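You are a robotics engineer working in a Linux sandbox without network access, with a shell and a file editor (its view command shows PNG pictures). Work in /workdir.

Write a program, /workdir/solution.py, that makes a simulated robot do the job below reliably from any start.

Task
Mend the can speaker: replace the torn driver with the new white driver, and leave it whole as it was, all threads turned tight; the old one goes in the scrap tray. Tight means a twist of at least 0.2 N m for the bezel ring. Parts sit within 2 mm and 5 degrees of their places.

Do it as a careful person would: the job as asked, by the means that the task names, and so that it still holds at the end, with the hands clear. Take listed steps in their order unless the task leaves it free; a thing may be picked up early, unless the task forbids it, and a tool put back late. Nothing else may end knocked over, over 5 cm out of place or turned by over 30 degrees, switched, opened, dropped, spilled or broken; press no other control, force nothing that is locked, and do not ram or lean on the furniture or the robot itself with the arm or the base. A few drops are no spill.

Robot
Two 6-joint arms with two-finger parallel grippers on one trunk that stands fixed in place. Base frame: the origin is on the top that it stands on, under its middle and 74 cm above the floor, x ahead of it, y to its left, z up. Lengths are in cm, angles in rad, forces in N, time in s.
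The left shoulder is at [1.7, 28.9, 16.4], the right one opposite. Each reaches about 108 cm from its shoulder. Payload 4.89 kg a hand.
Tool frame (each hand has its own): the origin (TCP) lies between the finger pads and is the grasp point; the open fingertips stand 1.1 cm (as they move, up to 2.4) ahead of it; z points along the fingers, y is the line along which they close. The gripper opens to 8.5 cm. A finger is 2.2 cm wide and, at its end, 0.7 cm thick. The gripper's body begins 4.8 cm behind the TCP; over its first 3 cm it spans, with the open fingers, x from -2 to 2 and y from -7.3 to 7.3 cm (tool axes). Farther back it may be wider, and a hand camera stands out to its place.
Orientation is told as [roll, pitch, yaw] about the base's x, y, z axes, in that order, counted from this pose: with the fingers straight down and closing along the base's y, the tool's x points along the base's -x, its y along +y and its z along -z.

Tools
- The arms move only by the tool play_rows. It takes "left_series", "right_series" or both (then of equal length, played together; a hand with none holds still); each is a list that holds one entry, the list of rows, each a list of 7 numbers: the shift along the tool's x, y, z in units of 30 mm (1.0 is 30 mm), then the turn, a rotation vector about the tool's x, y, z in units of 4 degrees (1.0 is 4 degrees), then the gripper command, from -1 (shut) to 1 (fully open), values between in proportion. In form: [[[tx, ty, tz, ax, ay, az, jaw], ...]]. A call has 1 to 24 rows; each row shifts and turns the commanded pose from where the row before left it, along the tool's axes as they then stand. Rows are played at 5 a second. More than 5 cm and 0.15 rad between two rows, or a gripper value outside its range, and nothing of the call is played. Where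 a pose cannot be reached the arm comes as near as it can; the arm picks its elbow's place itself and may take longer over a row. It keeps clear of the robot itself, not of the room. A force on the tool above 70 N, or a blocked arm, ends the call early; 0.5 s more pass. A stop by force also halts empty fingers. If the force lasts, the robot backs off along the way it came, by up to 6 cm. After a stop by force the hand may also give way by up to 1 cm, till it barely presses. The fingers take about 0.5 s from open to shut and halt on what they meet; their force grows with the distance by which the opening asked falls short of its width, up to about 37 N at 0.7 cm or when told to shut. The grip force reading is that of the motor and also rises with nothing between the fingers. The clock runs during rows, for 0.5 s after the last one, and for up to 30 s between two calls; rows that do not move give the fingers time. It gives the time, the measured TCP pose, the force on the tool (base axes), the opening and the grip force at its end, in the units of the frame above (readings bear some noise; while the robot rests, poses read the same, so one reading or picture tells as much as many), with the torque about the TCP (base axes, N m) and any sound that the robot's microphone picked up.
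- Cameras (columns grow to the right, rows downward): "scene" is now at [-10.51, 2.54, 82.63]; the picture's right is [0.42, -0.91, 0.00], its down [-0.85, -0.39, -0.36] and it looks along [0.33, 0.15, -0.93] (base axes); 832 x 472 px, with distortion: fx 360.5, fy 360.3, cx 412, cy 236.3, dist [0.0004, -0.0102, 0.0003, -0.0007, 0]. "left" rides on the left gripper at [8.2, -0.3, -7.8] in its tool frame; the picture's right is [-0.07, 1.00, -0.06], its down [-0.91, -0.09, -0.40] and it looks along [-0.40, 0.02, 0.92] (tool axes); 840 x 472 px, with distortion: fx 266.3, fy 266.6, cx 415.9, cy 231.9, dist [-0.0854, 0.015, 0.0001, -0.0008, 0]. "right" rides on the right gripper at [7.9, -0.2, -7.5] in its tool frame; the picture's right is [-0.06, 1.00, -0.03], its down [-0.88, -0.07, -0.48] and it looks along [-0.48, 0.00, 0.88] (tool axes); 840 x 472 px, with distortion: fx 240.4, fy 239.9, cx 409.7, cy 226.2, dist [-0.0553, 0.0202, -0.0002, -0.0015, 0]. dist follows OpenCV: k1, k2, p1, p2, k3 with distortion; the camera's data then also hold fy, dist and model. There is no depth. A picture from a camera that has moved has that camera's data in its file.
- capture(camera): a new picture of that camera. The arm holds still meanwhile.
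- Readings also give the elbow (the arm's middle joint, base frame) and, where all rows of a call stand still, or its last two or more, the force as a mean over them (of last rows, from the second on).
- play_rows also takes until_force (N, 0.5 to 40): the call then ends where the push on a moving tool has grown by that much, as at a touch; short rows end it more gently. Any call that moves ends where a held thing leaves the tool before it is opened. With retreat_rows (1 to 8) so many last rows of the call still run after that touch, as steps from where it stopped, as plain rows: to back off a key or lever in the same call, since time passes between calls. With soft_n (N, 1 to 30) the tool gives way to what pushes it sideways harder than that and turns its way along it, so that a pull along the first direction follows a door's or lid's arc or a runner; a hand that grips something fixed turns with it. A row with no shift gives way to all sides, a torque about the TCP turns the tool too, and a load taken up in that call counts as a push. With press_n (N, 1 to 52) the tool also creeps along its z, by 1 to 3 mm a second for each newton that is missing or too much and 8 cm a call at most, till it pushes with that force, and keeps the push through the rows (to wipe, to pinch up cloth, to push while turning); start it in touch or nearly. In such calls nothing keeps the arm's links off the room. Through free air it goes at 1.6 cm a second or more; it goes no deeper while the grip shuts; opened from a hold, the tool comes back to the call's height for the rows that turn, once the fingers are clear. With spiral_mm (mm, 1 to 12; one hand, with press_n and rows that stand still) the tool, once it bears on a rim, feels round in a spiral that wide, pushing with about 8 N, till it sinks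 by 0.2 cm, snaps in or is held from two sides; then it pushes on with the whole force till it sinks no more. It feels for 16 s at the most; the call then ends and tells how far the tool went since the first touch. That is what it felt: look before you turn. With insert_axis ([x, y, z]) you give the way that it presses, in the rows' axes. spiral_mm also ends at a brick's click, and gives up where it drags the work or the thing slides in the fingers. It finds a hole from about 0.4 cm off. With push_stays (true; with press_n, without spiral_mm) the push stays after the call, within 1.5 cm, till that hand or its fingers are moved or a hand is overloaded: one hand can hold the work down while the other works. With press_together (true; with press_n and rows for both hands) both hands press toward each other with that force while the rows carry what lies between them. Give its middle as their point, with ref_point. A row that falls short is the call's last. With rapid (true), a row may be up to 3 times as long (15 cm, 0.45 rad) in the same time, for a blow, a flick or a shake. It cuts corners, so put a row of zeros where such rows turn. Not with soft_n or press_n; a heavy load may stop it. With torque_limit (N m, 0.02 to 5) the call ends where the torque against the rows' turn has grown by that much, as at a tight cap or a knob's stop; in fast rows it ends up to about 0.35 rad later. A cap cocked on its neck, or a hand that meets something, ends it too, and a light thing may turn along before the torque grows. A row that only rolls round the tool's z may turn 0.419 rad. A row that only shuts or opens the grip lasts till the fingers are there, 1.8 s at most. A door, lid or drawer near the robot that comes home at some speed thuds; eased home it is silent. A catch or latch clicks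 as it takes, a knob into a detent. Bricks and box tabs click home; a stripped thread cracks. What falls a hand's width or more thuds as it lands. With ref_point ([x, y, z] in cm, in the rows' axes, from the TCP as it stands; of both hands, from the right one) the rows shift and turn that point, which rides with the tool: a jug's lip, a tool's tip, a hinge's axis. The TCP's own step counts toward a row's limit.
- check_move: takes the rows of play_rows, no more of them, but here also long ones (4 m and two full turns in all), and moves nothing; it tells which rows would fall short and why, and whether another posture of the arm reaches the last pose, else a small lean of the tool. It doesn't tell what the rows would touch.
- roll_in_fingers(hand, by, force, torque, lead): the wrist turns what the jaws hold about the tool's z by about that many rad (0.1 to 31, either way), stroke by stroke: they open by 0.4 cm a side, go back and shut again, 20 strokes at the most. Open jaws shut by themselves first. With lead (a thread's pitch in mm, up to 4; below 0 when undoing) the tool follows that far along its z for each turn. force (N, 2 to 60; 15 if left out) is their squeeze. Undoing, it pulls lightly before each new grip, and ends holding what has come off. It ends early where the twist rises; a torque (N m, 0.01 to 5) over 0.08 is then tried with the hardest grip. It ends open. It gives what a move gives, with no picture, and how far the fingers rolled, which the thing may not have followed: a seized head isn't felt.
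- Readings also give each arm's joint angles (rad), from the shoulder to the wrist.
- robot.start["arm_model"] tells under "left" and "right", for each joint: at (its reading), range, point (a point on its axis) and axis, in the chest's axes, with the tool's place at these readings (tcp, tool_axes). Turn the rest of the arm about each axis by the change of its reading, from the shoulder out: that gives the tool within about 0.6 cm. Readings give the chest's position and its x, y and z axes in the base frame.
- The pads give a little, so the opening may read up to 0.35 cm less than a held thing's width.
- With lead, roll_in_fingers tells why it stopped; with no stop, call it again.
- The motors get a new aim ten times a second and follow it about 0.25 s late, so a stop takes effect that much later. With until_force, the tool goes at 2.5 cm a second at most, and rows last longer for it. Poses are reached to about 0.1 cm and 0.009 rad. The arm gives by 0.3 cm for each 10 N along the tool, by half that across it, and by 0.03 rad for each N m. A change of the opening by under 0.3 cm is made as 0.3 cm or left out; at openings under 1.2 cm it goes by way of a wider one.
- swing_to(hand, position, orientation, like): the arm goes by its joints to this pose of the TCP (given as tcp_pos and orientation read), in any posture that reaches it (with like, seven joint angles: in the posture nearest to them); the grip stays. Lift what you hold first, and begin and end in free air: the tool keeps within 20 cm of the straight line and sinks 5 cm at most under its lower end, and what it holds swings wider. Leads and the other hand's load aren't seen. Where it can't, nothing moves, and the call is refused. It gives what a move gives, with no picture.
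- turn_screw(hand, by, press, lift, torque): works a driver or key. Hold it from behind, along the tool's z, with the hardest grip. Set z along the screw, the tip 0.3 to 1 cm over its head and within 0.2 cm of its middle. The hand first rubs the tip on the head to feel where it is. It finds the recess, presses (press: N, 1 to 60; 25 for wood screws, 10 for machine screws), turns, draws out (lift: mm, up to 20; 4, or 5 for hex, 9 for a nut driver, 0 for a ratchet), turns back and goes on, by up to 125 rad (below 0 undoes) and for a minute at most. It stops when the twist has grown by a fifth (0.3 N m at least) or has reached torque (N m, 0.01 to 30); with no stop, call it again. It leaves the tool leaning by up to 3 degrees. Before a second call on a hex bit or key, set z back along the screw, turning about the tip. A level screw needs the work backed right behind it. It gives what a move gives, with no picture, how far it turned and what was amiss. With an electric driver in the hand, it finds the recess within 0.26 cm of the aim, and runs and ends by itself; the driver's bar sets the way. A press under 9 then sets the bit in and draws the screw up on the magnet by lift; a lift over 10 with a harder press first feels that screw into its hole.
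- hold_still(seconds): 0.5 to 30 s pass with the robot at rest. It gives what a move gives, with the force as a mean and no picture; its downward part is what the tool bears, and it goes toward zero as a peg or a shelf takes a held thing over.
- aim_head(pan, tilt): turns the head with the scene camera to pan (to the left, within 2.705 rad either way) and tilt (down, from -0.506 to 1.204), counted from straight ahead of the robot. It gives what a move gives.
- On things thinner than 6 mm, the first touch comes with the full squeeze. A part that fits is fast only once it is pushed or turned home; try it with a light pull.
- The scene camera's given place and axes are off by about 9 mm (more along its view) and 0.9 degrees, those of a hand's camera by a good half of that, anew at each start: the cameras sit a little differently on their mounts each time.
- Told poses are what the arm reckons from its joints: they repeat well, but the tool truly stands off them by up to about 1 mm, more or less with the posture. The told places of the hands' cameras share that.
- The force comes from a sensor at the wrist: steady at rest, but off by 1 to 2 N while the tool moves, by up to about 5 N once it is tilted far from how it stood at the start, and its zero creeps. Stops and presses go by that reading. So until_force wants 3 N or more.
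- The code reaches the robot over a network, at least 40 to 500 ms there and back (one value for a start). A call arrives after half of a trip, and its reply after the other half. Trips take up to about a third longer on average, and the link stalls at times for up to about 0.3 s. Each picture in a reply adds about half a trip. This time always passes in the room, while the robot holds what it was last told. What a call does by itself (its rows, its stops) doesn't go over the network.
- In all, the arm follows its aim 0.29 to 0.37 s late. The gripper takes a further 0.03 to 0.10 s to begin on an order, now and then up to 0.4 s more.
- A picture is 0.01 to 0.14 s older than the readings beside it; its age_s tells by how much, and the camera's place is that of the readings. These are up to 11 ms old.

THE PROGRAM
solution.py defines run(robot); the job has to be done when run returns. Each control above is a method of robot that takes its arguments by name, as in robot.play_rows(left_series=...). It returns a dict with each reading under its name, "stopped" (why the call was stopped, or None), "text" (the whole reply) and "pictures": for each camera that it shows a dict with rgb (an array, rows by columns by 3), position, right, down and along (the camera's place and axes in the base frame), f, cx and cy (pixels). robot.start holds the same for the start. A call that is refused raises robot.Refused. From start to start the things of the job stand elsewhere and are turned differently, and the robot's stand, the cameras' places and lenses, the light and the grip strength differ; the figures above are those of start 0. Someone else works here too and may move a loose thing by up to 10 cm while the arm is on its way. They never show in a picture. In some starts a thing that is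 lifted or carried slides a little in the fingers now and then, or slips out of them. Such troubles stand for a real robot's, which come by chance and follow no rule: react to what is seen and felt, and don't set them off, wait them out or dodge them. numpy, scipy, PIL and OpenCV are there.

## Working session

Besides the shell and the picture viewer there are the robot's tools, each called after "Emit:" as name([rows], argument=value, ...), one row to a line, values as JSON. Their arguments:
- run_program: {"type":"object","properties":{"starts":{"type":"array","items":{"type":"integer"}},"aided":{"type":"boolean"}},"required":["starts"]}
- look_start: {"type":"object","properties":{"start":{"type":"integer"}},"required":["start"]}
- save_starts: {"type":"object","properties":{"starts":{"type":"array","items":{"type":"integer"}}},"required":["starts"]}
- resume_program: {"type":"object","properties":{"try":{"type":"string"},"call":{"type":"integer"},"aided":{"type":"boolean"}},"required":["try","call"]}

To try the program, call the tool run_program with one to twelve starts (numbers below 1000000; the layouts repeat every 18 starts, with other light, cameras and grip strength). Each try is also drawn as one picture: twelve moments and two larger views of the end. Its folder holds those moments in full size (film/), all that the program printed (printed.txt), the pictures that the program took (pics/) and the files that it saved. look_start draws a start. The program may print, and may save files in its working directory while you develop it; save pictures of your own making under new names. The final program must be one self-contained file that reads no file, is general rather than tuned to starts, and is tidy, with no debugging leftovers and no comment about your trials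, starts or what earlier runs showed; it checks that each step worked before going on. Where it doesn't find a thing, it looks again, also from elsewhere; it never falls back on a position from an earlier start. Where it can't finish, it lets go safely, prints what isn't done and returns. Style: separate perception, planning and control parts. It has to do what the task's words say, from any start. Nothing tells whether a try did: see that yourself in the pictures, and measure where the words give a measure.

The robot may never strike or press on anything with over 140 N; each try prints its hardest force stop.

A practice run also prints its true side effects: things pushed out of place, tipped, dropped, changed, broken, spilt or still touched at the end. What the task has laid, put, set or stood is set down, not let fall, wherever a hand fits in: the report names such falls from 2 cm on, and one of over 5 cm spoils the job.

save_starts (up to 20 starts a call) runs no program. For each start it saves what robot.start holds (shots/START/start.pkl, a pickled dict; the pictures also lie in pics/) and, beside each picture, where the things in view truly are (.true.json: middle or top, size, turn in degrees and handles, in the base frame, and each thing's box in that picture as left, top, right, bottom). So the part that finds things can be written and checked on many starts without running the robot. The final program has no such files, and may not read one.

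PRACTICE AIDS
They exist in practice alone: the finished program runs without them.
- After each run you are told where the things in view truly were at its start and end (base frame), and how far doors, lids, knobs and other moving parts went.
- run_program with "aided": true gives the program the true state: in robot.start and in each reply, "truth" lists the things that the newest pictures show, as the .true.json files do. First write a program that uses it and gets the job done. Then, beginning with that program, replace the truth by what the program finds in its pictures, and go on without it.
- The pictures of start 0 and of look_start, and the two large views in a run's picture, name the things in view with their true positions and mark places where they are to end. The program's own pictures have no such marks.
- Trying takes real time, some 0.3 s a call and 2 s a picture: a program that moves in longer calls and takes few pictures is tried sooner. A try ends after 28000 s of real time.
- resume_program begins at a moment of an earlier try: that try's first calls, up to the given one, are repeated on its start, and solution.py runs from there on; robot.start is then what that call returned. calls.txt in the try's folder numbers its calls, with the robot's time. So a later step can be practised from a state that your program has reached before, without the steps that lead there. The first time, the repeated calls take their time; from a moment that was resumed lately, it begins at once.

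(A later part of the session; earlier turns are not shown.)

```bash
cd /workdir && cat src/3_see.py
```

```text
# ======================================================================================
# Perception
# ======================================================================================

LIKELY, CERTAIN = 0.35, 0.6


def colour_cues(rgb):
    """Maps that rise by about one or more across the edge of a thing of that colour."""
    red, green, blue = cv2.split(np.log(rgb + 8))
    light = (red + green + blue) / 3
    redness = np.log(np.maximum(rgb[..., 0] - rgb[..., 1], 0) + 10)
    return {"orange": np.minimum(red - green, green - blue) / 0.5 + redness,
            "teal": (np.minimum(green, blue) - red) / 0.4,
            "yellow": (green - blue - np.abs(red - green)) / 0.4,
            "light": light / 0.4,
            "white": (2 * blue - light) / 0.5,
            "any": cv2.GaussianBlur(cv2.merge([light, 3 * (red - green), 3 * (green - blue)]), (0, 0), 1.0) / 0.06}


class View:
    """A picture with its camera; `fix` is the mount's error as a turn and a shift in camera axes."""

    def __init__(self, picture, fix=np.zeros(6)):
        self.lens = picture
        self.rgb = cv2.GaussianBlur(np.asarray(picture["rgb"], np.float32), (0, 0), 0.6)
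        self.cues = colour_cues(self.rgb)
        told_axes = np.array([picture["right"], picture["down"], picture["along"]], float).T
        self.axes = told_axes @ Rotation.from_rotvec(fix[:3]).as_matrix()
        self.eye = np.array(picture["position"], float) + told_axes @ fix[3:]

    def project(self, points):
        x, y, depth = np.moveaxis(((points - self.eye) @ self.axes).astype(np.float32), -1, 0)
        depth = np.where(depth > 0.35 * np.hypot(x, y), depth, np.float32(np.nan))
        x, y = x / depth, y / depth
        k1, k2, p1, p2, k3 = map(float, self.lens.get("dist", np.zeros(5)))
        r2 = x * x + y * y
        stretch = 1 + r2 * (k1 + r2 * (k2 + r2 * k3)) + 2 * (p1 * y + p2 * x)
        return (self.lens["cx"] + self.lens["f"] * (x * stretch + p2 * r2),
                self.lens["cy"] + self.lens.get("fy", self.lens["f"]) * (y * stretch + p1 * r2))

    def sample(self, image, points):
        """The image's values at the points; NaN where they are out of the picture."""
        columns, rows = (np.nan_to_num(pixels, nan=-9).astype(np.float32) for pixels in self.project(points))
        return cv2.remap(image, columns, rows, cv2.INTER_LINEAR, borderValue=(np.nan,) * 3)

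    def change(self, image, points, step):
        return self.sample(image, points - step) - self.sample(image, points + step)

    def contrast(self, cue, points, step):
        """From -1 to 1: how the cue falls across an edge, or for "any" how edge-like the picture is there."""
        across = self.change(self.cues[cue], points, step)
        if cue != "any":
            return np.tanh(across)
        along = self.change(self.cues[cue], points, np.cross(UP, step))
        return (dot(across, across) - dot(along, along)) / (dot(across, across) + dot(along, along) + 1)

    def likeness(self, shape, places, reach):
        """For each place, how well the colours on both sides of the shape's edges agree: up to 1."""
        total = weights = 0
        for points, outward, cue, weight in shape.edges(places, self.eye, 32):
            total += weight * np.nan_to_num(self.contrast(cue, points, reach * outward)).mean(axis=1)
            weights += abs(weight) * np.isfinite(points[..., 2]).mean(axis=1)
        return total / np.maximum(weights, 1e-6)


def lattice(spread, step):
    """All combinations of whole steps within plus or minus the spread."""
    counts = np.floor(np.asarray(spread) / step + 1e-6)
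    axes = [np.arange(-count, count + 1) for count in counts]
    return np.stack(np.meshgrid(*axes, indexing="ij"), axis=-1).reshape(-1, len(counts)) * step


def scan(view, shape, guess, spread, reach):
    """Likeness of the shape on a lattice of places round the guess."""
    step = reach * np.array([1, 1, 1, 1 / shape.radius, 0.5 / shape.radius])
    places = guess + lattice(spread, step)
    chunks = np.array_split(places, 1 + len(places) // 1000)
    return places, np.concatenate([view.likeness(shape, chunk, reach) for chunk in chunks])


def peaks(places, scores, count):
    """The best few places that lie well apart."""
    for _ in range(count):
        best = places[np.argmax(scores)]
        yield best
        scores = np.where(np.linalg.norm(places[:, :2] - best[:2], axis=1) < 3, -np.inf, scores)


def match(view, shape, guess, spread, reach):
    places, scores = scan(view, shape, guess, spread, reach)
    return places[np.argmax(scores)], scores.max()


def edge_offsets(view, shape, place, window):
    """Points of the shape's sharp edges, their outward directions and how far out each edge shows."""
    steps = np.linspace(-window, window, 41)
    pixel = 0.7 * np.linalg.norm(place[:3] + shape.height * UP - view.eye) / view.lens["f"]
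    found = []
    for points, outward, cue, weight in shape.edges(place[None], view.eye, 120):
        probes, step = points[0][:, None] + steps[:, None] * outward[:, None], pixel * outward[:, None]
        agrees = 0 if cue == "any" else np.tanh(3 * weight * view.change(view.cues[cue], probes, step))
        strength = np.nan_to_num(np.linalg.norm(view.change(view.rgb, probes, step), axis=-1) * (1 + agrees))
        best = strength.argmax(axis=1)
        clear = (strength.max(axis=1) > 12) & (best > 0) & (best < len(steps) - 1)
        found.append((points[0][clear], outward[clear], steps[best[clear]]))
    return [np.concatenate(column) for column in zip(*found)]


def pinpoint(view, shape, place, free_height=False):
    """Fits a round shape to the sharp edges near it; also tells how many edge points agree."""
    for window in (0.3, 0.18, 0.12):
        points, outward, offsets = edge_offsets(view, shape, place, window)
        rays = points - view.eye
        slopes = np.c_[outward[:, :2], -free_height * dot(outward, rays) / rays[:, 2]]
        shift = np.zeros(3)
        for tolerance in np.geomspace(window, 0.025, 8):
            weights = 1 / (1 + ((offsets - slopes @ shift) / tolerance) ** 2)
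            shift = np.linalg.solve(slopes.T * weights @ slopes + 0.01 * np.eye(3), slopes.T * weights @ offsets)
        place = shifted(place, shift)
    return place, np.sum(np.abs(offsets - slopes @ shift) < 0.05)


def look(view, shape, place, spread=1.0, free_height=False):
    """The shape's exact place if it shows near the given one, else None."""
    if isinstance(shape, Panel):
        place, score = match(view, shape, place, [spread, spread, 0, 0.1, 0], 0.3)
        return place if score > LIKELY else None
    place, score = match(view, shape, place, [spread, spread, spread * free_height, 0, 0], 0.16)
    return pinpoint(view, shape, place, free_height)[0] if score > LIKELY else None


def find(views, shape, guess, spread, least_score, taken=()):
    """Searches an area, except where solids stand, and blends the views that show the shape."""
    flat = isinstance(shape, Panel)
    coarse, fine = (1.2, 0.45) if flat else (0.3, 0.2)
    nearby = [2.4, 2.4, 0, flat * 1.4 / shape.radius, 0.07]
    best_score, best_fits = least_score, None
    for view in views:
        places, scores = scan(view, shape, guess, spread, coarse)
        for solid in taken:
            scores[solid.distance(places[:, :3] + UP) < 1.0] = -1
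        for place in peaks(places, scores, 1 if flat else 3):
            fits = [match(other, shape, place, nearby, fine) for other in views]
            if max(score for _, score in fits) > best_score:
                best_score, best_fits = max(score for _, score in fits), fits
    if best_fits is None:
        return None
    return np.mean([place for place, score in best_fits if score > 0.75 * best_score], axis=0)


def find_leaflet(view, table):
    """The leaflet stands facing the work, either beyond it or behind the mast."""
    for x, yaw in ((38.0, 0.0), (-20.0, np.pi)):
        place = find([view], LEAFLET, np.array([x, 0, table, yaw, 1]), [15, 25, 0, 0.6, 0], 0.25)
        if place is not None:
            return place
    return None


def find_front_edge(views, world):
    """The table's front edge as [x at y = 0, slope]: the clearest line beyond all that stands on it."""
    lines = np.array([35.0, 0.0]) + lattice([25, 0.4], np.array([0.5, 0.02]))
    for thing, place in world.places.items():
        lines = lines[lines @ [1, place[1]] > min(place[0] + 0.6 * thing.radius, 55)]
    ys = np.linspace(-35, 35, 60)
    points = np.stack(np.broadcast_arrays(lines[:, :1] + lines[:, 1:] * ys, ys, world.table), axis=-1)
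    contrast = 0
    for view in views:
        before, beyond = (np.log(view.sample(view.rgb, points + [step, 0, 0]) + 8) for step in (-1.5, 1.5))
        change = np.nan_to_num(before - beyond)
        tint = change - 0.75 * change.mean(axis=-1, keepdims=True)
        contrast += np.linalg.norm(np.median(tint, axis=1), axis=-1)
    return lines[np.argmax(contrast)]


def find_on_table(views, world, thing):
    """Searches the whole table for a thing."""
    shape = world.shape(thing)
    if isinstance(shape, Panel):
        return find(views, shape, np.array([15, 0, world.table, 0, 1]), [24, 45, 0, np.pi / 2, 0], CERTAIN)
    taken = [*MAST, *world.solids(without=(thing, TRAY, BOARD))]
    guess = np.array([15, 0, world.table + 0.3, 0, world.scale])
    place = find(views, shape, guess, [24, 45, 0, 0, 0], CERTAIN, taken)
    return None if place is None else world.standing(place)


def is_in_place(views, world, thing):
    """Whether the thing still shows where it was seen or left last."""
    if thing not in world.places:
        return False
    reach, least = (0.45, CERTAIN) if isinstance(thing, Panel) else (0.2, LIKELY)
    return any(match(view, world.shape(thing), world.places[thing], [0.6, 0.6, 0, 0, 0], reach)[1] > least
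               for view in views)


def sighting(view, shape, place):
    """What solve_mounts needs to know of one picture of the whole speaker; None if it does not show."""
    place = look(view, shape, place, 2.2, free_height=True)
    if place is None:
        return None
    return view.eye, view.axes, ((place[:3] - view.eye) / place[4] + shape.height * UP) @ view.axes


def solve_mounts(sightings, top, scale):
    """The hand cameras' mount errors, with the speaker's top and scale, from each hand's sightings.

    A sighting is the camera's told place and axes and the top as seen in these axes at scale 1.
    """
    def misfit(unknown):
        hands = unknown[4:].reshape(2, 3, 3)
        terms = [(hands / np.array([[0.008], [0.5], [0.06]])).ravel()]
        for side, (turn, shift, arm_error) in zip(SIDES, hands):
            for eye, axes, seen in sightings[side]:
                error = ((unknown[:3] + arm_error - eye) @ axes - shift) @ Rotation.from_rotvec(turn).as_matrix()
                error -= unknown[3] * seen
                depth_error = seen * (error @ seen) / (seen @ seen)
                terms.append((error - 0.75 * depth_error) / (0.002 * np.linalg.norm(seen)))
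        return np.concatenate(terms)

    result = least_squares(misfit, np.r_[top, scale, np.zeros(18)], loss="soft_l1")
    if min(map(len, sightings.values())) < 4 or np.sum(np.abs(result.fun) > 10) > 3:
        raise Failure("the pictures of the speaker do not agree")
    return dict(zip(SIDES, result.x[4:].reshape(2, 9)[:, :6])), result.x[:3], result.x[3]
```

```bash
cd /workdir && cat src/4_plan.py src/4b_grasp.py
```

```text
# ======================================================================================
# Planning
# ======================================================================================

ROOM = Box(np.array([9.0, 0.0, 50.0]), np.array([41.0, 56.0, 100.0]))
REST = {side: np.array([30.0, 16.0 * MIRROR[side][1], 36.0, 0.0, 0.5]) for side in SIDES}
ASIDE = {side: np.array([7.0, 5.0 * MIRROR[side][1], 60.0, -1.2 * MIRROR[side][1], 0.0]) for side in SIDES}
OUTLOOKS = [(side, np.array([x, y * MIRROR[side][1], z, yaw * MIRROR[side][1], tilt]))
            for x, y, z, yaw, tilt in ((24, 4, 30, -0.6, 0.4), (30, 26, 31, 0.3, 0.4), (36, 12, 34, 0, 0.0))
            for side in SIDES]
TRAVEL_GAP, GRASP_GAP = 1.5, 0.55
YAWS = np.arange(-180, 180, 5) * DEG
TILTS = np.array([0, 12, -12, 24, -24, 35, 50]) * DEG
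HOLDING_TILTS = np.array([68, 63, 58]) * DEG
TURNING_TILT = -20 * DEG


@dataclass
class Space:
    """What one hand has to keep clear of."""
    side: str
    table: float
    solids: list
    other: Hand

    def gaps(self, poses, hand):
        """Clearance of the arm from each obstacle (columns) at each pose (rows)."""
        poses = np.atleast_2d(poses)
        joints = joint_angles(self.side, poses)
        valid = np.all((joints > JOINT_RANGE[:, 0]) & (joints < JOINT_RANGE[:, 1]), axis=1)
        result = np.full((len(poses), len(self.solids) + len(MAST) + 4), -np.inf)
        others = arm_balls(OTHER[self.side], self.other.pose[None], self.other.balls())
        for rows in np.array_split(np.flatnonzero(valid), 1 + len(poses) // 200):
            if len(rows) == 0:
                continue
            centres, radii = arm_balls(self.side, poses[rows], hand.balls())
            columns = [solid.distance(centres) for solid in (*self.solids, *MAST)]
            columns += [-ROOM.distance(centres), ball_distance(centres, *others)]
            columns = [column - radii for column in columns]
            moving = slice(LINK_BALLS[0], None)
            columns.append(centres[:, :, 2] - radii - self.table)
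            columns = [column[:, moving].min(axis=1) for column in columns]
            result[rows] = np.stack([*columns, self_gap(centres, radii)], axis=1)
        return result

    def gap(self, poses, hand):
        return self.gaps(poses, hand).min(axis=1)

    def least_gap(self, stages, hand):
        """The least clearance over the stages of each of many motions; blocked ones are not followed up."""
        least = np.full(len(stages[0]), np.inf)
        for poses in stages:
            clear = least > GRASP_GAP
            if clear.any():
                least[clear] = np.minimum(least[clear], self.gap(poses[clear], hand))
        return least


def ball_distance(points, centres, radii):
    """Distance of points (pose, point, xyz) from the nearest of the balls (pose, ball, xyz)."""
    squared = dot(points, points)[:, :, None] + dot(centres, centres)[:, None, :]
    squared = squared - 2 * points @ centres.transpose(0, 2, 1)
    return (np.sqrt(np.maximum(squared, 0)) - radii).min(axis=2)


def self_gap(centres, radii):
    """Clearance of wrist and hand from the links nearer to the base of the same arm."""
    link = np.r_[LINK_OF_BALL, np.full(len(radii) - len(LINK_OF_BALL), len(LINK_BALLS))]
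    pairs = ((link >= 5, link <= 2), (link == len(LINK_BALLS), link == 4))
    return np.min([(ball_distance(centres[:, far], centres[:, near], radii[near]) - radii[far]).min(axis=1)
                   for far, near in pairs], axis=0)


def pose_distance(a, b):
    return np.linalg.norm((np.asarray(a) - b) * [1, 1, 1, 14, 24], axis=-1)


class Router:
    """Finds a clear way of straight legs between two poses of one hand."""

    def __init__(self, space, hand, goal):
        self.space, self.hand = space, hand
        self.start, self.goal = unwound(space.side, np.array([hand.pose, goal]))
        self.needed = np.minimum(space.gaps([self.start, self.goal], hand).min(axis=0) - 0.1, TRAVEL_GAP)

    def is_clear(self, a, b):
        poses = np.linspace(a, b, 2 + int(pose_distance(a, b) / 0.8))
        jumps = np.abs(np.diff(joint_angles(self.space.side, poses), axis=0))
        return bool(np.all(jumps < 0.2)) and all(np.all(self.space.gaps(some, self.hand) > self.needed)
                                                 for some in (poses[::6], poses))

    def simple_ways(self):
        yield [self.start, self.goal]
        for rise in (0, 2, 4, 7, 11, 16, 22):
            above = np.array([self.start, self.goal])
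            above[:, 2] = above[:, 2].max() + rise
            yield [self.start, *above, self.goal]

    def searched_way(self):
        """Grows random trees from both ends until they meet."""
        random = np.random.default_rng(0)
        yaws = (self.start[3], self.goal[3])
        low, high = [2, -35, 8, min(yaws) - 1.5, -0.5], [42, 35, 45, max(yaws) + 1.5, 1.0]
        trees = [[[self.start]], [[self.goal]]]
        for turn in range(2500):
            aim, reached = random.uniform(low, high), []
            for tree, stride in ((trees[turn % 2], random.uniform(3, 20)), (trees[1 - turn % 2], np.inf)):
                branch = min(tree, key=lambda way: pose_distance(way[-1], aim))
                aim = branch[-1] + (aim - branch[-1]) * min(1, stride / pose_distance(branch[-1], aim))
                if not self.is_clear(branch[-1], aim):
                    break
                tree.append(branch + [aim])
                reached.append(aim)
            if len(reached) == 2:
                return trees[0][-1] + trees[1][-1][-2::-1]
        raise Failure(f"there is no clear way for the {self.space.side} hand")

    def shortened(self, way):
        result, here = [way[0]], 0
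        while here < len(way) - 1:
            here = next((to for to in range(len(way) - 1, here + 1, -1) if self.is_clear(way[here], way[to])), here + 1)
            result.append(way[here])
        return result

    def way(self):
        if not np.all(np.isfinite(self.needed)):
            raise Failure(f"a pose is out of the {self.space.side} arm's reach")
        for way in self.simple_ways():
            if all(self.is_clear(a, b) for a, b in zip(way, way[1:])):
                return way
        return self.shortened(self.searched_way())


def grasp_poses(part, place, yaws, tilt):
    """Poses in which the pads lie on the part and the fingertips stay above what is under it."""
    scale = place[4]
    room = (part.grip_height - part.tip_height) * scale - 1.1 * abs(np.sin(tilt))
    ahead = fingertip_reach(2 * part.radius * scale) - np.clip(room / np.cos(tilt), 0.35, 1.1)
    poses = np.stack(np.broadcast_arrays(*place[:3] + part.grip_height * scale * UP, yaws, tilt), axis=-1)
    return shifted(poses, -ahead * tool_axes(poses)[..., 2])


def approach(part, poses):
    """The way in to a grasp: a pose to look from, one just clear of the part, and the grasp."""
    near = shifted(poses, part.headroom * UP)
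    return [shifted(near, 2.2 * UP + 2.5 * heading(poses[..., 3])), near, poses]


def clear_opening(part, scale):
    return 2 * part.radius * scale + 1.3


def load_balls(shape, place, pose):
    """Balls in the tool frame that cover a round thing held in the given pose."""
    ring = (shape.radius * place[4] - 0.7) * heading(np.arange(8) * np.pi / 4)
    points = np.vstack([ring + height * UP for height in (0.7, shape.height * place[4] - 0.7)])
    return np.c_[(place[:3] + points - pose[:3]) @ tool_axes(pose), np.full(len(points), 0.9)]


def grasp_costs(world, side, idle, part, place, tilt):
    """How cramped the grasp is at each of YAWS, with the other hand in the idle pose; inf if blocked."""
    spared = [world.support(place), CAN if part is CAN_FOOT else part]
    space = Space(side, world.table - 0.6, world.solids(without=spared), Hand(idle))
    hand = Hand(REST[side], clear_opening(part, world.scale))
    lookout, near, grasp = approach(part, grasp_poses(part, place, YAWS, tilt))
    gaps = space.least_gap([grasp, lookout, near, (near + grasp) / 2], hand)
    return np.where(gaps > GRASP_GAP, 1 / np.clip(gaps, GRASP_GAP, 2.5), np.inf)


@dataclass
class Carry:
    """How one hand takes a part and where it leaves it, while the other waits in the idle pose."""
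    side: str
    idle: np.ndarray
    tilt: float
    target: np.ndarray
    cost: float
    yaw_from: float = 0.0
    yaw_to: float = 0.0


def with_best_yaws(carry, world, part, held_in):
    """The carry with its best pair of yaws; the can has to arrive turned as the target is."""
    source = world.place(part) if held_in is None else np.r_[held_in[:3], 0, world.scale]
    wound_from, wound_to = (unwound(carry.side, grasp_poses(part, place, YAWS, carry.tilt))[:, 3]
                            for place in (source, carry.target))
    if held_in is None:
        cost_from = 0.15 * np.abs(wound_from) + grasp_costs(world, carry.side, carry.idle, part, source, carry.tilt)
    else:
        wound_from, cost_from = held_in[3:4], np.zeros(1)
    turn = wound_to - wound_from[:, None]
    costs = cost_from[:, None] + grasp_costs(world, carry.side, carry.idle, part, carry.target, carry.tilt)
    costs += 0.3 * np.abs(turn)
    if part is CAN:
        costs[np.abs(source[3] + turn - carry.target[3]) > 11 * DEG] = np.inf
    i, j = np.unravel_index(np.argmin(costs), costs.shape)
    return replace(carry, yaw_from=wound_from[i], yaw_to=wound_to[j], cost=carry.cost + costs[i, j])


def plan_carry(world, part, targets, sides=SIDES, held_in=None):
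    """The easiest way to bring the part to one of the targets, which come in order of preference."""
    tilts = TILTS[np.abs(TILTS) < part.most_tilt] if held_in is None else held_in[4:]
    options = [Carry(side, idle[OTHER[side]], tilt, target, 0.05 * rank + 4 * abs(tilt) + 0.7 * (idle is ASIDE))
               for rank, target in enumerate(targets) for side in sides for tilt in tilts for idle in (REST, ASIDE)]
    best, least = None, np.inf
    for option in sorted(options, key=lambda carry: carry.cost):
        if option.cost + 1.0 < least:
            carry = with_best_yaws(option, world, part, held_in)
            if carry.cost < least:
                best, least = carry, carry.cost
    return best


def free_spots(world, part, near, gap):
    """Places on the bare table or well inside the board where the part can stand, nearest first."""
    points = np.array([17.0, 0.0, world.table + 0.3]) + lattice([16, 28, 0], np.array([2.0, 2.0, 1.0]))
    radius = part.radius * world.scale
    free = points[:, 0] + radius + 2.5 < world.front_edge[0] + world.front_edge[1] * points[:, 1]
    for solid in (*MAST, *world.solids(without=(part, BOARD))):
        free &= solid.distance(points) > radius + gap
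    if BOARD in world.places:
        board = BOARD.solid(world.places[BOARD])
        beyond = replace(board, half=board.half + 20 * UP).distance(points)
        free &= (beyond if part is CAN else np.abs(beyond)) > radius + 0.8
    order = np.argsort(np.linalg.norm(points[free, :2] - near[:2], axis=1))
    return [world.standing(point) for point in points[free][order]]


def tray_spots(world):
    tray = world.places[TRAY]
    return [world.standing(tray[:3] + along * heading(tray[3])) for along in (0, -1.2, 1.2, -2.4, 2.4)]


@dataclass
class Vise:
    """One hand holds the can from the side while the other turns the ring between two yaws."""
    holder: str
    tilt: float
    yaw: float
    low: float
    high: float
    cost: float


def longest_run(flags):
    """First and last index of the longest run of true flags."""
    bounds = np.flatnonzero(np.diff(np.r_[False, flags, False])).reshape(-1, 2)
    first, end = max(bounds, key=lambda run: run[1] - run[0], default=(0, 1))
    return [first, end - 1]


def plan_vise(world):
    options = []
    for holder in SIDES:
        for tilt in HOLDING_TILTS:
            costs = grasp_costs(world, holder, REST[OTHER[holder]], CAN_FOOT, world.place(CAN), tilt)
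            for yaw, cost in zip(YAWS[np.isfinite(costs)], costs[np.isfinite(costs)]):
                hold = Hand(grasp_poses(CAN_FOOT, world.place(CAN), yaw, tilt), 2 * CAN.radius * world.scale)
                space = Space(OTHER[holder], world.table, world.solids(without=(CAN,)), hold)
                poses = grasp_poses(RING, world.seat(RING), yaw + np.arange(-45, 46, 5) * DEG, TURNING_TILT)
                hand = Hand(poses[0], clear_opening(RING, world.scale))
                gaps = space.least_gap([poses, approach(RING, poses)[1]], hand)
                low, high = poses[longest_run(gaps > GRASP_GAP), 3]
                if high - low > 39 * DEG:
                    options.append(Vise(holder, tilt, yaw, low, high, cost + 2 / (high - low)))
    return min(options, key=lambda vise: vise.cost, default=None)


def work_cost(world):
    """How cramped the work on the can is where it stands."""
    vise = plan_vise(world)
    carry = vise and plan_carry(replace(world, stack=[TORN_DRIVER]), TORN_DRIVER, tray_spots(world))
    return vise.cost + 0.2 * carry.cost if carry else np.inf


def plan_work_spot(world):
    """The carry that brings the can to a spot with more room for both hands, if that is worth it."""
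    here = world.place(CAN)
    best, least = None, work_cost(world)
    for spot in free_spots(world, CAN, here, 1.5):
        spot[3] = here[3]
        trouble = 0.5 + 0.07 * np.linalg.norm(spot[:2] - here[:2])
        if trouble + 2.2 > least:
            break
        cost = trouble + work_cost(world.moved(CAN, spot))
        carry = cost < least and plan_carry(world, CAN, [spot])
        if carry:
            best, least = carry, cost
    return best


def plan_viewpoints(space, hand, point, count):
    """Poses that show a point to the hand's camera in ways as unlike as there is room for."""
    turns = np.array([[*point, yaw, tilt] for yaw in np.arange(-75, 76, 15) * DEG for tilt in (-0.3, 0.2, 0.7)])
    spots = np.array([[1.5, 0, 5], [5, -6, 6], [5, 6, 6], [9, 0, 5], [1, 0, 13]])
    poses = np.vstack([shifted(turns, -tool_axes(turns) @ spot) for spot in spots])
    clear = space.gap(poses, hand) > 2.2
    if clear.sum() < count:
        raise Failure(f"the {space.side} hand has no room to look from")
    traits = np.c_[poses[:, 3:], np.repeat(spots, len(turns), axis=0) / 9][clear]
    chosen = [0]
    while len(chosen) < count:
        chosen.append(np.argmax(np.linalg.norm(traits[:, None] - traits[chosen], axis=2).min(axis=1)))
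    return sorted(unwound(space.side, poses[clear][chosen]), key=lambda pose: pose[3])


@dataclass
class Grip:
    """A part in a hand, given by the hand's pose and the part's place at one moment."""
    side: str
    part: Round
    pose: np.ndarray
    place: np.ndarray

    def place_at(self, pose):
        foot = pose[:3] + tool_axes(pose) @ tool_axes(self.pose).T @ (self.place[:3] - self.pose[:3])
        return np.r_[foot, self.place[3] + pose[3] - self.pose[3], self.place[4]]

    def pose_for(self, target, yaw):
        pose = np.array([0, 0, 0, yaw, self.pose[4]])
        return shifted(pose, target[:3] - self.place_at(pose)[:3])
```

```bash
cd /workdir && cat src/5_control.py src/6_skills.py
```

```text
# ======================================================================================
# Control
# ======================================================================================

class Rig:
    """The robot's motions, touch and cameras."""

    def __init__(self, robot):
        self.robot = robot
        self.readings = dict(robot.start)
        self.asked_opening = {side: min(self.opening(side), FULL_OPENING) for side in SIDES}

    def frame(self, side):
        turn = Rotation.from_euler("xyz", self.readings[f"{side}_orientation"]).as_matrix()
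        return np.array(self.readings[f"{side}_tcp_pos"], float), turn @ FINGERS_DOWN

    def pose(self, side):
        point, axes = self.frame(side)
        pose = np.r_[point, np.arctan2(-axes[0, 1], axes[1, 1]), np.arctan2(axes[2, 0], -axes[2, 2])]
        return unwound(side, pose[None])[0]

    def opening(self, side):
        return float(self.readings[f"{side}_gripper_width"])

    def jaw(self, side):
        return 2 * self.asked_opening[side] / FULL_OPENING - 1

    def force(self, side):
        return np.array(self.readings[f"{side}_force"], float)

    def twist(self, side):
        return float(self.readings[f"{side}_moment"][2])

    def picture(self, camera):
        return self.robot.capture(camera=camera)["pictures"][camera]

    def aim_head(self, pan, tilt):
        self.readings.update(self.robot.aim_head(pan=pan, tilt=tilt))

    def play(self, side, rows, **limits):
        """Plays the rows; tells why they were stopped, or None."""
        for some in np.array_split(np.array(rows), (len(rows) + 23) // 24):
            reply = self.robot.play_rows(**{f"{side}_series": [some.tolist()]}, **limits)
            self.readings.update(reply)
            if reply["stopped"]:
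                return reply["stopped"]
        return None

    def rows_through(self, side, poses):
        """One row for each pose, beginning where the hand is."""
        point, axes = self.frame(side)
        rows = []
        for pose, next_axes in zip(poses, tool_axes(poses)):
            turn = Rotation.from_matrix(axes.T @ next_axes).as_rotvec()
            rows.append([*(pose[:3] - point) @ axes / 3, *turn / (4 * DEG), self.jaw(side)])
            point, axes = pose[:3], next_axes
        return rows

    def follow(self, side, way, step=3.0, **limits):
        """Goes along straight legs, by the given step a row, and pauses at their corners."""
        poses = []
        for a, b in zip(way, way[1:]):
            count = int(max(np.linalg.norm(b[:3] - a[:3]) / step, np.linalg.norm(b[3:] - a[3:]) / 0.13)) + 1
            poses += poses[-1:] + list(np.linspace(a, b, count + 1)[1:])
        return self.play(side, self.rows_through(side, poses), **limits)

    def move(self, side, way, step=3.0, **limits):
        """Goes from where the hand is through the given poses, and has to arrive."""
        way = unwound(side, np.array([self.pose(side), *way]))
        stopped = self.follow(side, way, step, **limits)
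        if stopped or pose_distance(self.pose(side), way[-1]) > 2.0:
            raise Failure(f"the {side} hand did not get where it was sent ({stopped})")

    def settle(self, side, pose):
        for _ in range(3):
            if np.linalg.norm(self.pose(side)[:3] - pose[:3]) > 0.04:
                self.move(side, [pose])

    def rise(self, side, height, step=1.0):
        self.move(side, [shifted(self.pose(side), height * UP)], step)

    def touch(self, side, depth):
        """Sinks gently until the hand bears on something; tells its height there, or -inf."""
        start = self.pose(side)
        if not self.follow(side, [start, shifted(start, -depth * UP)], 0.18, until_force=3.5):
            return -np.inf
        self.rise(side, -0.2)
        return self.pose(side)[2]

    def grip(self, side, opening):
        """Drives the jaws toward the opening; tells the opening that they reach."""
        if abs(opening - self.asked_opening[side]) > 0.15:
            self.asked_opening[side] = opening
            self.play(side, [[0, 0, 0, 0, 0, 0, self.jaw(side)]])
        return self.opening(side)


class Worker:
    """Looks at, takes and puts the things, and keeps the model of them up to date."""

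    def __init__(self, robot):
        self.rig, self.world = Rig(robot), World()
        self.mounts = {}
        self.top_height = {}
        self.held = None

    def hand(self, side):
        hand = Hand(self.rig.pose(side), self.rig.opening(side))
        if self.held and self.held.side == side:
            hand.load = load_balls(self.world.shape(self.held.part), self.held.place, self.held.pose)
        return hand

    def space(self, side):
        return Space(side, self.world.table, self.world.solids(), self.hand(OTHER[side]))

    def go(self, side, goal, space=None):
        if pose_distance(self.rig.pose(side), goal) > 1.0:
            way = Router(space or self.space(side), self.hand(side), goal).way()
            self.rig.move(side, way[1:], 2.0 if self.held else 4.0)

    def leave_start(self):
        """Brings both hands to rest, high above whatever may stand on the table."""
        self.rig.aim_head(0.0, 1.2)
        for side in SIDES:
            self.rig.rise(side, max(38 - self.rig.pose(side)[2], 0), 3.0)
        for side in sorted(SIDES, key=lambda side: -self.space(side).gap(REST[side], self.hand(side))[0]):
            self.go(side, REST[side], replace(self.space(side), table=30.0))

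    def rest(self, first):
        for side in (first, OTHER[first]):
            self.go(side, REST[side])
            self.rig.grip(side, FULL_OPENING)

    def view(self, camera):
        return View(self.rig.picture(camera), self.mounts.get(camera, np.zeros(6)))

    def note_places(self, views, things):
        """Finds those of the things that are not where they were; tells which ones stay missing."""
        world = self.world
        gone = [thing for thing in things if not is_in_place(views, world, thing)]
        before = {thing: world.places.pop(thing, np.zeros(5)) for thing in gone}
        for thing in gone:
            place = find_on_table(views, world, thing)
            if place is not None:
                place[3] = place[3] if isinstance(thing, Panel) else before[thing][3]
                world.places[thing] = place
        return [thing for thing in gone if thing not in (*world.places, BOARD, BRASS_DRIVER)]

    def survey(self):
        """Looks over the table from the resting hands, and from elsewhere for what they miss."""
        things = [thing for thing in LOOSE_THINGS if thing not in self.world.stack]
        missing = self.note_places([self.view(side) for side in SIDES], things)
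        for side, pose in OUTLOOKS:
            if missing and self.space(side).gap(pose, self.hand(side))[0] > TRAVEL_GAP:
                self.go(side, pose)
                missing = self.note_places([self.view(side)], missing)
                self.go(side, REST[side])
        if missing:
            raise Failure(f"the {missing[0].name} is nowhere to be seen")

    def survey_room(self):
        world, scene = self.world, self.view("scene")
        leaflet = find_leaflet(scene, world.table)
        if leaflet is not None:
            world.places[LEAFLET] = leaflet
        self.survey()
        world.front_edge = find_front_edge([scene, *map(self.view, SIDES)], world)

    def sight(self, side, thing):
        """Measures from close by where the thing stands."""
        world = self.world
        thing = CAN if thing in world.stack or thing is CAN_FOOT else thing
        place = look(self.view(side), world.shape(thing), world.places[thing], free_height=thing is WHITE_DRIVER)
        if place is None:
            raise Failure(f"the {thing.name} is not where it was")
        if thing is WHITE_DRIVER:
            place[2] = min(world.table + np.array([0, BOARD.height]), key=lambda level: abs(level - place[2]))
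        world.places[thing] = place

    def feel_top(self, side, opening=0.0, doubt=0.8):
        """The height of the speaker's top as the fingertips feel it."""
        world, rig = self.world, self.rig
        costs = grasp_costs(world, side, rig.pose(OTHER[side]), GRILLE, world.seat(GRILLE), 0.0)
        if not np.isfinite(costs).any():
            raise Failure(f"the {side} hand has no room above the can")
        poses = unwound(side, grasp_poses(GRILLE, world.seat(GRILLE), YAWS, 0.0))
        pose = poses[np.argmin(costs + np.abs(poses[:, 3] - rig.pose(side)[3]))]
        reach = fingertip_reach(opening)
        pose[2] = world.table + SPEAKER.height * world.scale + reach + doubt
        self.go(side, shifted(pose, 2 * UP))
        rig.grip(side, opening)
        rig.move(side, [pose], 1.0)
        height = rig.touch(side, 2 * doubt + 0.3) - reach
        rig.rise(side, 2.5)
        return height

    def calibrate(self):
        """Finds how the hands' cameras sit on their mounts, and with that the table's height."""
        world = self.world
        top = world.places[CAN][:3] + SPEAKER.height * world.scale * UP
        sightings = {side: [] for side in SIDES}
        for side in SIDES:
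            for pose in plan_viewpoints(self.space(side), self.hand(side), top, 6):
                self.go(side, pose)
                seen = sighting(View(self.rig.picture(side)), SPEAKER, world.places[CAN])
                sightings[side] += [seen] if seen else []
            self.rest(side)
        self.mounts, top, scale = solve_mounts(sightings, top, world.scale)
        world.resize(top[2] - SPEAKER.height * scale, scale)
        world.places[CAN][:2] = top[:2]

    def reach_for(self, side, part, yaw, tilt):
        """Looks at the part from close by and shuts the fingers on it."""
        def way_in():
            return approach(part, grasp_poses(part, self.world.place(part), yaw, tilt))

        rig = self.rig
        rig.grip(side, clear_opening(part, self.world.scale))
        self.go(side, way_in()[0])
        self.sight(side, part)
        _, near, grasp = way_in()
        rig.move(side, [near], 1.5)
        rig.move(side, [grasp], 0.45, until_force=6.0)
        rig.settle(side, grasp)
        self.shut_on(side, part)

    def shut_on(self, side, part):
        if abs(self.rig.grip(side, 0.0) - 2 * part.radius * self.world.scale) > 0.3:
            raise Failure(f"the {side} hand did not get hold of the {part.name}")

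    def note_taken(self, side, part, place):
        self.held = Grip(side, part, self.rig.pose(side), place)
        self.world.remove(part)

    def take(self, carry, part):
        self.go(OTHER[carry.side], carry.idle)
        self.reach_for(carry.side, part, carry.yaw_from, carry.tilt)
        self.note_taken(carry.side, part, self.world.place(part))
        self.rig.rise(carry.side, 0.5 if part is CAN else part.headroom)

    def check_grip(self, view):
        """Measures how the held part sits in the fingers; tells how far it has slid."""
        grip, pose = self.held, self.rig.pose(self.held.side)
        expected = grip.place_at(pose)
        place = look(view, grip.part, expected)
        if place is None:
            raise Failure(f"the {grip.part.name} does not sit in the fingers as it did")
        self.held = replace(grip, pose=np.r_[pose[:4], grip.pose[4]], place=place)
        return np.linalg.norm(place[:3] - expected[:3])

    def lower(self, pose, clearance):
        """Sets the held part down from this clearance; tells how far above the pose it came to rest."""
        side, above = self.held.side, shifted(pose, clearance * UP)
        self.rig.move(side, [above], 0.45, until_force=6.0)
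        self.rig.settle(side, above)
        return self.rig.touch(side, clearance + 1.0) - pose[2]

    def let_go(self):
        """Opens the fingers and lifts them clear; tells where the part was left."""
        grip, self.held = self.held, None
        place = grip.place_at(self.rig.pose(grip.side))
        self.rig.rise(grip.side, 0.1)
        self.rig.grip(grip.side, clear_opening(grip.part, self.world.scale))
        self.rig.rise(grip.side, grip.part.headroom, 1.5)
        return place

    def set_down(self, carry):
        """Puts the held part on the table or into the tray."""
        side, part = self.held.side, self.held.part
        lookout, near, pose = approach(part, self.held.pose_for(carry.target, carry.yaw_to))
        self.go(OTHER[side], carry.idle)
        self.go(side, shifted(pose, 0.5 * UP) if part is CAN else near)
        if abs(self.lower(pose, 0.5)) > 0.45:
            raise Failure(f"the {part.name} found no firm stand")
        self.world.places[part] = np.r_[self.let_go()[:2], carry.target[2:]]

    def seat(self, carry):
        """Puts the held part on the can."""
        side, part, world = self.held.side, self.held.part, self.world
        self.go(side, approach(part, self.held.pose_for(world.seat(part), carry.yaw_to))[0])
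        view = self.view(side)
        self.check_grip(view)
        place = look(view, world.shape(CAN), world.places[CAN])
        if place is None:
            raise Failure("the can is not where it was")
        world.places[CAN] = place
        _, near, pose = approach(part, self.held.pose_for(world.seat(part), carry.yaw_to))
        self.rig.move(side, [near], 1.5)
        height = self.lower(pose, 0.7 if part is GRILLE else 2.4)
        for offset in 0.13 * heading(np.arange(6) * np.pi / 3):
            if height > 0.3 * (part is RING) + 0.18:
                self.rig.rise(side, 0.5)
                height = self.lower(shifted(pose, offset), height + 0.3)
        self.let_go()
        world.stack.append(part)


class RingTurner:
    """Turns the bezel ring stroke by stroke while the other hand holds the can."""

    def __init__(self, worker, vise):
        self.worker, self.rig, self.world, self.vise = worker, worker.rig, worker.world, vise
        self.side = OTHER[vise.holder]
        self.opening = clear_opening(RING, self.world.scale)

    def poses(self, yaws, lift):
        return shifted(grasp_poses(RING, self.world.seat(RING), yaws, TURNING_TILT), np.multiply.outer(lift, UP))

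    def close_in(self):
        vise, middle = self.vise, (self.vise.low + self.vise.high) / 2
        self.worker.reach_for(vise.holder, CAN_FOOT, vise.yaw, vise.tilt)
        point, axes = self.rig.frame(vise.holder)
        self.world.places[CAN][:2] += axes[:2, 1] * ((point - self.world.places[CAN][:3])[:2] @ axes[:2, 1])
        _, near, grasp = approach(RING, self.poses(middle, 0.0))
        self.rig.grip(self.side, self.opening)
        self.worker.go(self.side, near)
        self.rig.move(self.side, [grasp], 0.45, until_force=6.0)

    def arc(self, start, end, lift, step, feed=0.0):
        yaws = np.linspace(start, end, 2 + int(abs(end - start) / step))[1:]
        return self.rig.rows_through(self.side, self.poses(yaws, lift + feed * (yaws - start)))

    def yaw(self):
        return self.vise.yaw + (self.rig.pose(self.side)[3] - self.vise.yaw + np.pi) % (2 * np.pi) - np.pi

    def stroke(self, start, end, lift, step, torque):
        """Takes a new grip at the start and turns; tells by how much, and whether the ring resisted."""
        self.rig.grip(self.side, self.opening)
        if self.rig.play(self.side, self.arc(self.yaw(), start, lift, 8 * DEG)):
            raise Failure("the turning hand met something")
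        self.unloaded = self.rig.force(self.side), self.rig.twist(self.side)
        self.worker.shut_on(self.side, RING)
        stopped = self.rig.play(self.side, self.arc(start, end, lift, step, THREAD_LEAD), torque_limit=torque)
        return abs(self.yaw() - start), bool(stopped)

    def pull(self):
        return self.unloaded[0][2] - self.rig.force(self.side)[2]

    def twist(self):
        return abs(self.rig.twist(self.side) - self.unloaded[1])

    def comes_off(self):
        for lifted in (0.25, 0.5):
            self.rig.rise(self.side, 0.25)
            if self.pull() > 3.0:
                self.rig.rise(self.side, -lifted)
                return False
        return True

    def unscrew(self):
        """Ends with the ring in the turning hand."""
        turned = 0.0
        while turned < THREAD_TURN or not self.comes_off():
            if turned > 2 * THREAD_TURN:
                raise Failure("the bezel ring does not come off")
            lift = THREAD_LEAD * min(turned, THREAD_TURN)
            turned += max(self.stroke(self.vise.low, self.vise.high, lift, 6 * DEG, 1.5)[0], 0.5)
        self.worker.note_taken(self.side, RING, shifted(self.world.seat(RING), (THREAD_LEAD * THREAD_TURN + 0.5) * UP))
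        self.rig.rise(self.side, RING.headroom - 0.6)

    def tighten(self):
        turned = 0.0
        for _ in range(int(3 * THREAD_TURN / (self.vise.high - self.vise.low))):
            lift = THREAD_LEAD * max(THREAD_TURN - turned, 0.0)
            angle, resisted = self.stroke(self.vise.high, self.vise.low, lift, 5 * DEG, 0.2)
            turned += angle
            if resisted:
                angle, resisted = self.stroke(self.vise.high, self.vise.low, lift, 1.5 * DEG, 0.45)
                turned += angle
                if resisted and self.twist() > 0.3:
                    return turned
        raise Failure("the bezel ring does not get tight")

    def release_ring(self):
        self.rig.grip(self.side, self.opening)
        self.rig.play(self.side, self.arc(self.yaw(), (self.vise.low + self.vise.high) / 2, 0.0, 8 * DEG))
        self.rig.rise(self.side, RING.headroom)

    def release_can(self):
        self.rig.grip(self.vise.holder, clear_opening(CAN, self.world.scale))
```

```bash
cd /workdir && cat src/7_job.py src/dev_log.py src/dev_truth.py tmp/load.py lg.sh; cat rep.py tmp/rep.py 2>/dev/null; ls runs | tail -30; ls tmp
```

```text
# ======================================================================================
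# The job
# ======================================================================================

class Repair:
    def __init__(self, robot):
        self.worker = Worker(robot)
        self.world = self.worker.world
        self.home = None
        self.tight = False

    def get_ready(self):
        self.worker.leave_start()
        self.worker.survey_room()
        self.worker.calibrate()
        for thing in (TRAY, BOARD, WHITE_DRIVER, BRASS_DRIVER):
            self.world.places.pop(thing, None)
        self.worker.survey_room()

    def planned(self, part, targets, **options):
        carry = plan_carry(self.world, part, targets, **options)
        if carry is None:
            raise Failure(f"there is no room to move the {part.name}")
        return carry

    def parking_spots(self, part):
        return free_spots(self.world, part, self.world.place(CAN), 2.5)[:25]

    def move(self, part, carry):
        self.worker.take(carry, part)
        self.worker.set_down(carry)
        self.worker.rest(carry.side)

    def fit(self, part):
        carry = self.planned(part, [self.world.seat(part)])
        self.worker.take(carry, part)
        self.worker.seat(carry)
        if part is not WHITE_DRIVER:
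            self.worker.feel_top(carry.side, 3.5 * (part is RING))
        self.worker.rest(carry.side)

    def make_room(self):
        self.home = self.world.place(CAN).copy()
        carry = plan_work_spot(self.world)
        if carry:
            self.move(CAN, carry)
        for side in SIDES:
            self.worker.top_height[side] = self.worker.feel_top(side)
            self.worker.rest(side)

    def turner(self):
        vise = plan_vise(self.world)
        if vise is None:
            raise Failure("there is no room for both hands at the can")
        turner = RingTurner(self.worker, vise)
        turner.close_in()
        return turner

    def take_off_ring(self):
        turner = self.turner()
        turner.unscrew()
        turner.release_can()
        self.worker.go(turner.vise.holder, REST[turner.vise.holder])
        carry = self.planned(RING, self.parking_spots(RING), sides=[turner.side], held_in=self.worker.held.pose)
        self.worker.set_down(carry)
        self.worker.rest(turner.side)

    def tighten_ring(self):
        turner = self.turner()
        turner.tighten()
        turner.release_ring()
        turner.release_can()
        self.worker.go(turner.side, REST[turner.side])
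        self.worker.rig.rise(turner.vise.holder, CAN_FOOT.headroom, 1.5)
        self.worker.rest(turner.side)

    def steps(self):
        yield self.get_ready
        yield self.make_room
        yield self.take_off_ring
        yield lambda: self.move(GRILLE, self.planned(GRILLE, self.parking_spots(GRILLE)))
        yield lambda: self.move(TORN_DRIVER, self.planned(TORN_DRIVER, tray_spots(self.world)))
        for part in (WHITE_DRIVER, GRILLE, RING):
            yield lambda: self.fit(part)
        yield self.tighten_ring
        if np.linalg.norm(self.home[:2] - self.world.place(CAN)[:2]) > 1:
            yield lambda: self.move(CAN, self.planned(CAN, [self.home]))


def run(robot):
    repair = Repair(robot)
    try:
        for step in repair.steps():
            step()
            repair.worker.survey()
    except Failure as failure:
        print("Not done:", failure)

# ---------------- development logging ----------------
import pickle, traceback, time
np.set_printoptions(precision=2, suppress=True, linewidth=200)
_L = dict(n=0, depth=0, t=0, truth={}, looks=[], caps=[], calls=0, states={})
_f = open('log.txt', 'w')
def log(*a):
    print('%6.1f #%d' % (_L['t'], _L['calls']), ' ' * _L['depth'], *a, file=_f, flush=True)
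def _s(x):
    if isinstance(x, (Round, Panel)): return x.name
    if isinstance(x, Carry): return 'Carry(%s%s t%d %d>%d %s)' % (x.side, '*' if x.idle[2] > 50 else '', round(x.tilt / DEG), round(x.yaw_from / DEG), round(x.yaw_to / DEG), x.target[:3])
    if isinstance(x, Vise): return 'Vise(%s t%d y%d %d..%d)' % (x.holder, round(x.tilt / DEG), round(x.yaw / DEG), round(x.low / DEG), round(x.high / DEG))
    if isinstance(x, float): return '%.2f' % x
    if isinstance(x, (list, tuple)): return '[' + ' '.join(map(_s, x[:3])) + ']'
    if isinstance(x, (str, int, np.ndarray, np.bool_)) or x is None: return str(x)
    return '.'
_TN = {'can': 'can speaker', 'grille': 'domed grille', 'brass driver': 'full-range driver'}
def _foot(t): return np.r_[t['centre'][:2], t['foot_top_z'][0]]
class _Spy:
    def __init__(s, r): s._r = r; s.start = r.start; s.Refused = r.Refused
    def __getattr__(s, name):
        def call(**k):
            r = getattr(s._r, name)(**k)
            _L['calls'] += 1
            if 't' in r: _L['t'] = r['t']; _L['last'] = {a: b for a, b in r.items() if a not in ('pictures', 'truth', 'text')}
            if r.get('stopped'): log('STOP', r['stopped'][:110])
            for line in r['text'].split('\n'):
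                if 'ound' in line and 'round' not in line: log('SOUND', line)
            if name == 'capture':
                _L['n'] += 1; r['pictures'][k['camera']]['n'] = _L['n']
                T = {t['name']: t for t in r.get('truth') or []}
                for n, t in T.items():
                    o = _L['truth'].get(n)
                    if o and 'centre' in t and (np.linalg.norm(np.subtract(t['centre'], o['centre'])) > 0.15 or abs(t['tilt'] - o['tilt']) > 2):
                        log('   truth', n, t['centre'], 'yaw', t['yaw'], 'tilt', t['tilt'])
                _L['truth'].update(T); _L['caps'].append((k['camera'], dict(_L['truth']), list(T), _L.get('last')))
            return r
        return call
def _wrap(owner, name, extra=None, quiet=False):
    f = owner[name] if isinstance(owner, dict) else getattr(owner, name)
    def g(*a, **k):
        head = name + '(' + ' '.join(x for x in map(_s, a) if x != '.') + ')'
        if not quiet: log(head)
        _L['depth'] += 1
        try: r = f(*a, **k)
        except Failure as e:
            if not getattr(e, 'told', 0): log('FAIL', head, e); e.told = 1
            raise
        finally: _L['depth'] -= 1
        if r is not None or extra or quiet: log(head if quiet else '', '->', _s(r), extra(*a) if extra else '')
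        return r
    if isinstance(owner, dict): owner[name] = g
    else: setattr(owner, name, g)
_look = look
def look(view, shape, place, *a, **k):
    r = _look(view, shape, place, *a, **k)
    t = _L['truth'].get(_TN.get(shape.name, shape.name))
    log('look', shape.name, 'pic', view.lens['n'], 'moved', None if r is None else (r - place)[:3], 'err', (r[:3] - _foot(t)) if t and r is not None else '', 'score %.2f' % view.likeness(shape, (place if r is None else r)[None], .16)[0])
    _L['looks'].append(dict(n=view.lens['n'], name=shape.name, stack=[p.name for p in _L['world'].stack], guess=place.copy(), result=r, eye=view.eye, axes=view.axes))
    return r
def _ft(rig, side): return 'F%s M%s' % (rig.force(side), np.array(rig.readings[side + '_moment']))
for _c in (Worker, RingTurner, Repair):
    for _n, _v in list(vars(_c).items()):
        if callable(_v) and _n[0] != '_' and _n not in 'hand space view poses arc yaw steps parking_spots stroke shut_on turner pull twist next_step'.split():
            _wrap(_c, _n, quiet=_n in 'go note_places planned lower comes_off'.split())
_wrap(RingTurner, 'stroke', lambda s, *a: _ft(s.rig, s.side) + ' u%s %.2f' % s.unloaded + ' | ' + _ft(s.rig, s.vise.holder), True)
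_wrap(RingTurner, 'pull', None, True)
_wrap(Worker, 'shut_on', lambda s, side, p: 'w %.2f %s %s' % (s.rig.opening(side), s.rig.pose(side), s.rig.force(side)), True)
_wrap(Rig, 'touch', lambda s, side, *a: _ft(s, side), True)
_sm = solve_mounts
def solve_mounts(*a):
    r = _sm(*a); log('mount', *[(m[:3] / DEG, m[3:]) for m in r[0].values()], r[1], '%.3f' % r[2], _L['truth'].get('bezel ring')); return r
_ri = RingTurner.__init__
def _ri2(s, w, v): log(_s(v)); _ri(s, w, v)
RingTurner.__init__ = _ri2
_wi = Worker.__init__
def _wi2(s, r): _wi(s, r); _L['world'] = s.world
Worker.__init__ = _wi2
_run = run
def run(robot):
    try: _run(_Spy(robot))
    except Exception: log(traceback.format_exc()); print(traceback.format_exc()[-600:])
    finally:
        log('END', [(n, t.get('centre'), t.get('yaw'), t.get('tilt')) for n, t in _L['truth'].items()])
        pickle.dump((_L['looks'], _L['caps']), open('looks.pkl', 'wb'))
_look2 = look
def look(view, shape, place, spread=1.0, free_height=False):
    r = _look2(view, shape, place, spread, free_height)
    t = _L['truth'].get(_TN.get(shape.name, shape.name))
    if t and spread < 2 and (r is None or np.linalg.norm((r[:3] - _foot(t))[:2]) > .5):
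        log('TRUTH USED'); return np.r_[_foot(t), place[3:]]
    return r
_fot = find_on_table
def find_on_table(views, world, thing):
    r = _fot(views, world, thing); t = _L['truth'].get(_TN.get(thing.name, thing.name))
    log('found', thing.name, r, 'err', (r[:3] - _foot(t)) if t and r is not None else '')
    if t and isinstance(thing, Round) and thing is not BRASS_DRIVER and (r is None or np.linalg.norm((r[:3] - _foot(t))[:2]) > 2):
        log('TRUTH USED'); return np.r_[_foot(t), 0, world.scale]
    return r
import sys,time,glob; sys.path[:0]=['/workdir/tmp','/workdir']
from data import *
from mos import mos
from vis import overlay
for _f in sorted(glob.glob('/workdir/src/[0-9]*.py')): exec(compile(open(_f).read(),_f,'exec'))
np.set_printoptions(precision=2,suppress=True,linewidth=200)
BYNAME={t.name:t for t in (TRAY,BOARD,CAN,WHITE_DRIVER,BRASS_DRIVER,LEAFLET,RING,GRILLE,TORN_DRIVER)}
def world_of(k):
    a,b,c,d=pickle.load(open('/workdir/tmp/worlds.pkl','rb'))[k%18]
    return World(a,b,c,{BYNAME[n]:p for n,p in d.items()})
TN={'can':'can speaker','grille':'domed grille','brass driver':'full-range driver'}
class Run:
    def __init__(s,d):
        s.d=d if d.startswith('/') else '/workdir/runs/'+d; s.looks,s.caps=pickle.load(open(s.d+'/looks.pkl','rb'))[:2]
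        s.files=[f for f in sorted(glob.glob(s.d+'/pics/*.png')) if not f.split('/')[-1].startswith('000')]
        s.files=s.files[len(s.files)-len(s.caps):]
        s.fix={}
        for l in s.looks:
            p=json.load(open(s.files[l['n']-1].replace('.png','.json'))); A=np.array([p['right'],p['down'],p['along']]).T
            s.fix[s.caps[l['n']-1][0]]=np.r_[Rotation.from_matrix(A.T@l['axes']).as_rotvec(),A.T@(l['eye']-p['position'])]
    def view(s,n,fix=True): return View(pic(s.files[n-1]),s.fix.get(s.caps[n-1][0],np.zeros(6)) if fix else np.zeros(6))
    def foot(s,n,name):
        t=s.caps[n-1][1][TN.get(name,name)]; return np.r_[t['centre'][:2],t['foot_top_z'][0]]
#!/bin/bash
# lg.sh run pattern before after
grep -v "STOP stopped\| rest(\|survey()" runs/$1/log.txt | grep -m${5:-1} -B$3 -A$4 "$2" | sed 's/  */ /g; s/-> None//' | cut -c1-170
def rep(f,*pairs):
    s=open(f).read()
    for a,b in zip(pairs[::2],pairs[1::2]):
        assert s.count(a)==1,(s.count(a),a)
        s=s.replace(a,b)
    open(f,'w').write(s)
014_start0
014_start1
014_start2
014_start3
014_start4
014_start5
014_start6
014_start7
014_start8
015_start10
015_start11
015_start12
015_start13
015_start14
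015_start15
015_start16
015_start17
015_start9
016_start0
016_start10
016_start12
016_start7
017_start0
017_start1
017_start10
017_start12
017_start13
017_start14
017_start7
017_start9
a.png
b.png
data.py
feas.py
found.pkl
load.py
rims.py
t.py
t2.py
t3.py
t4.py
tab.py
vis.py
worlds.pkl
```

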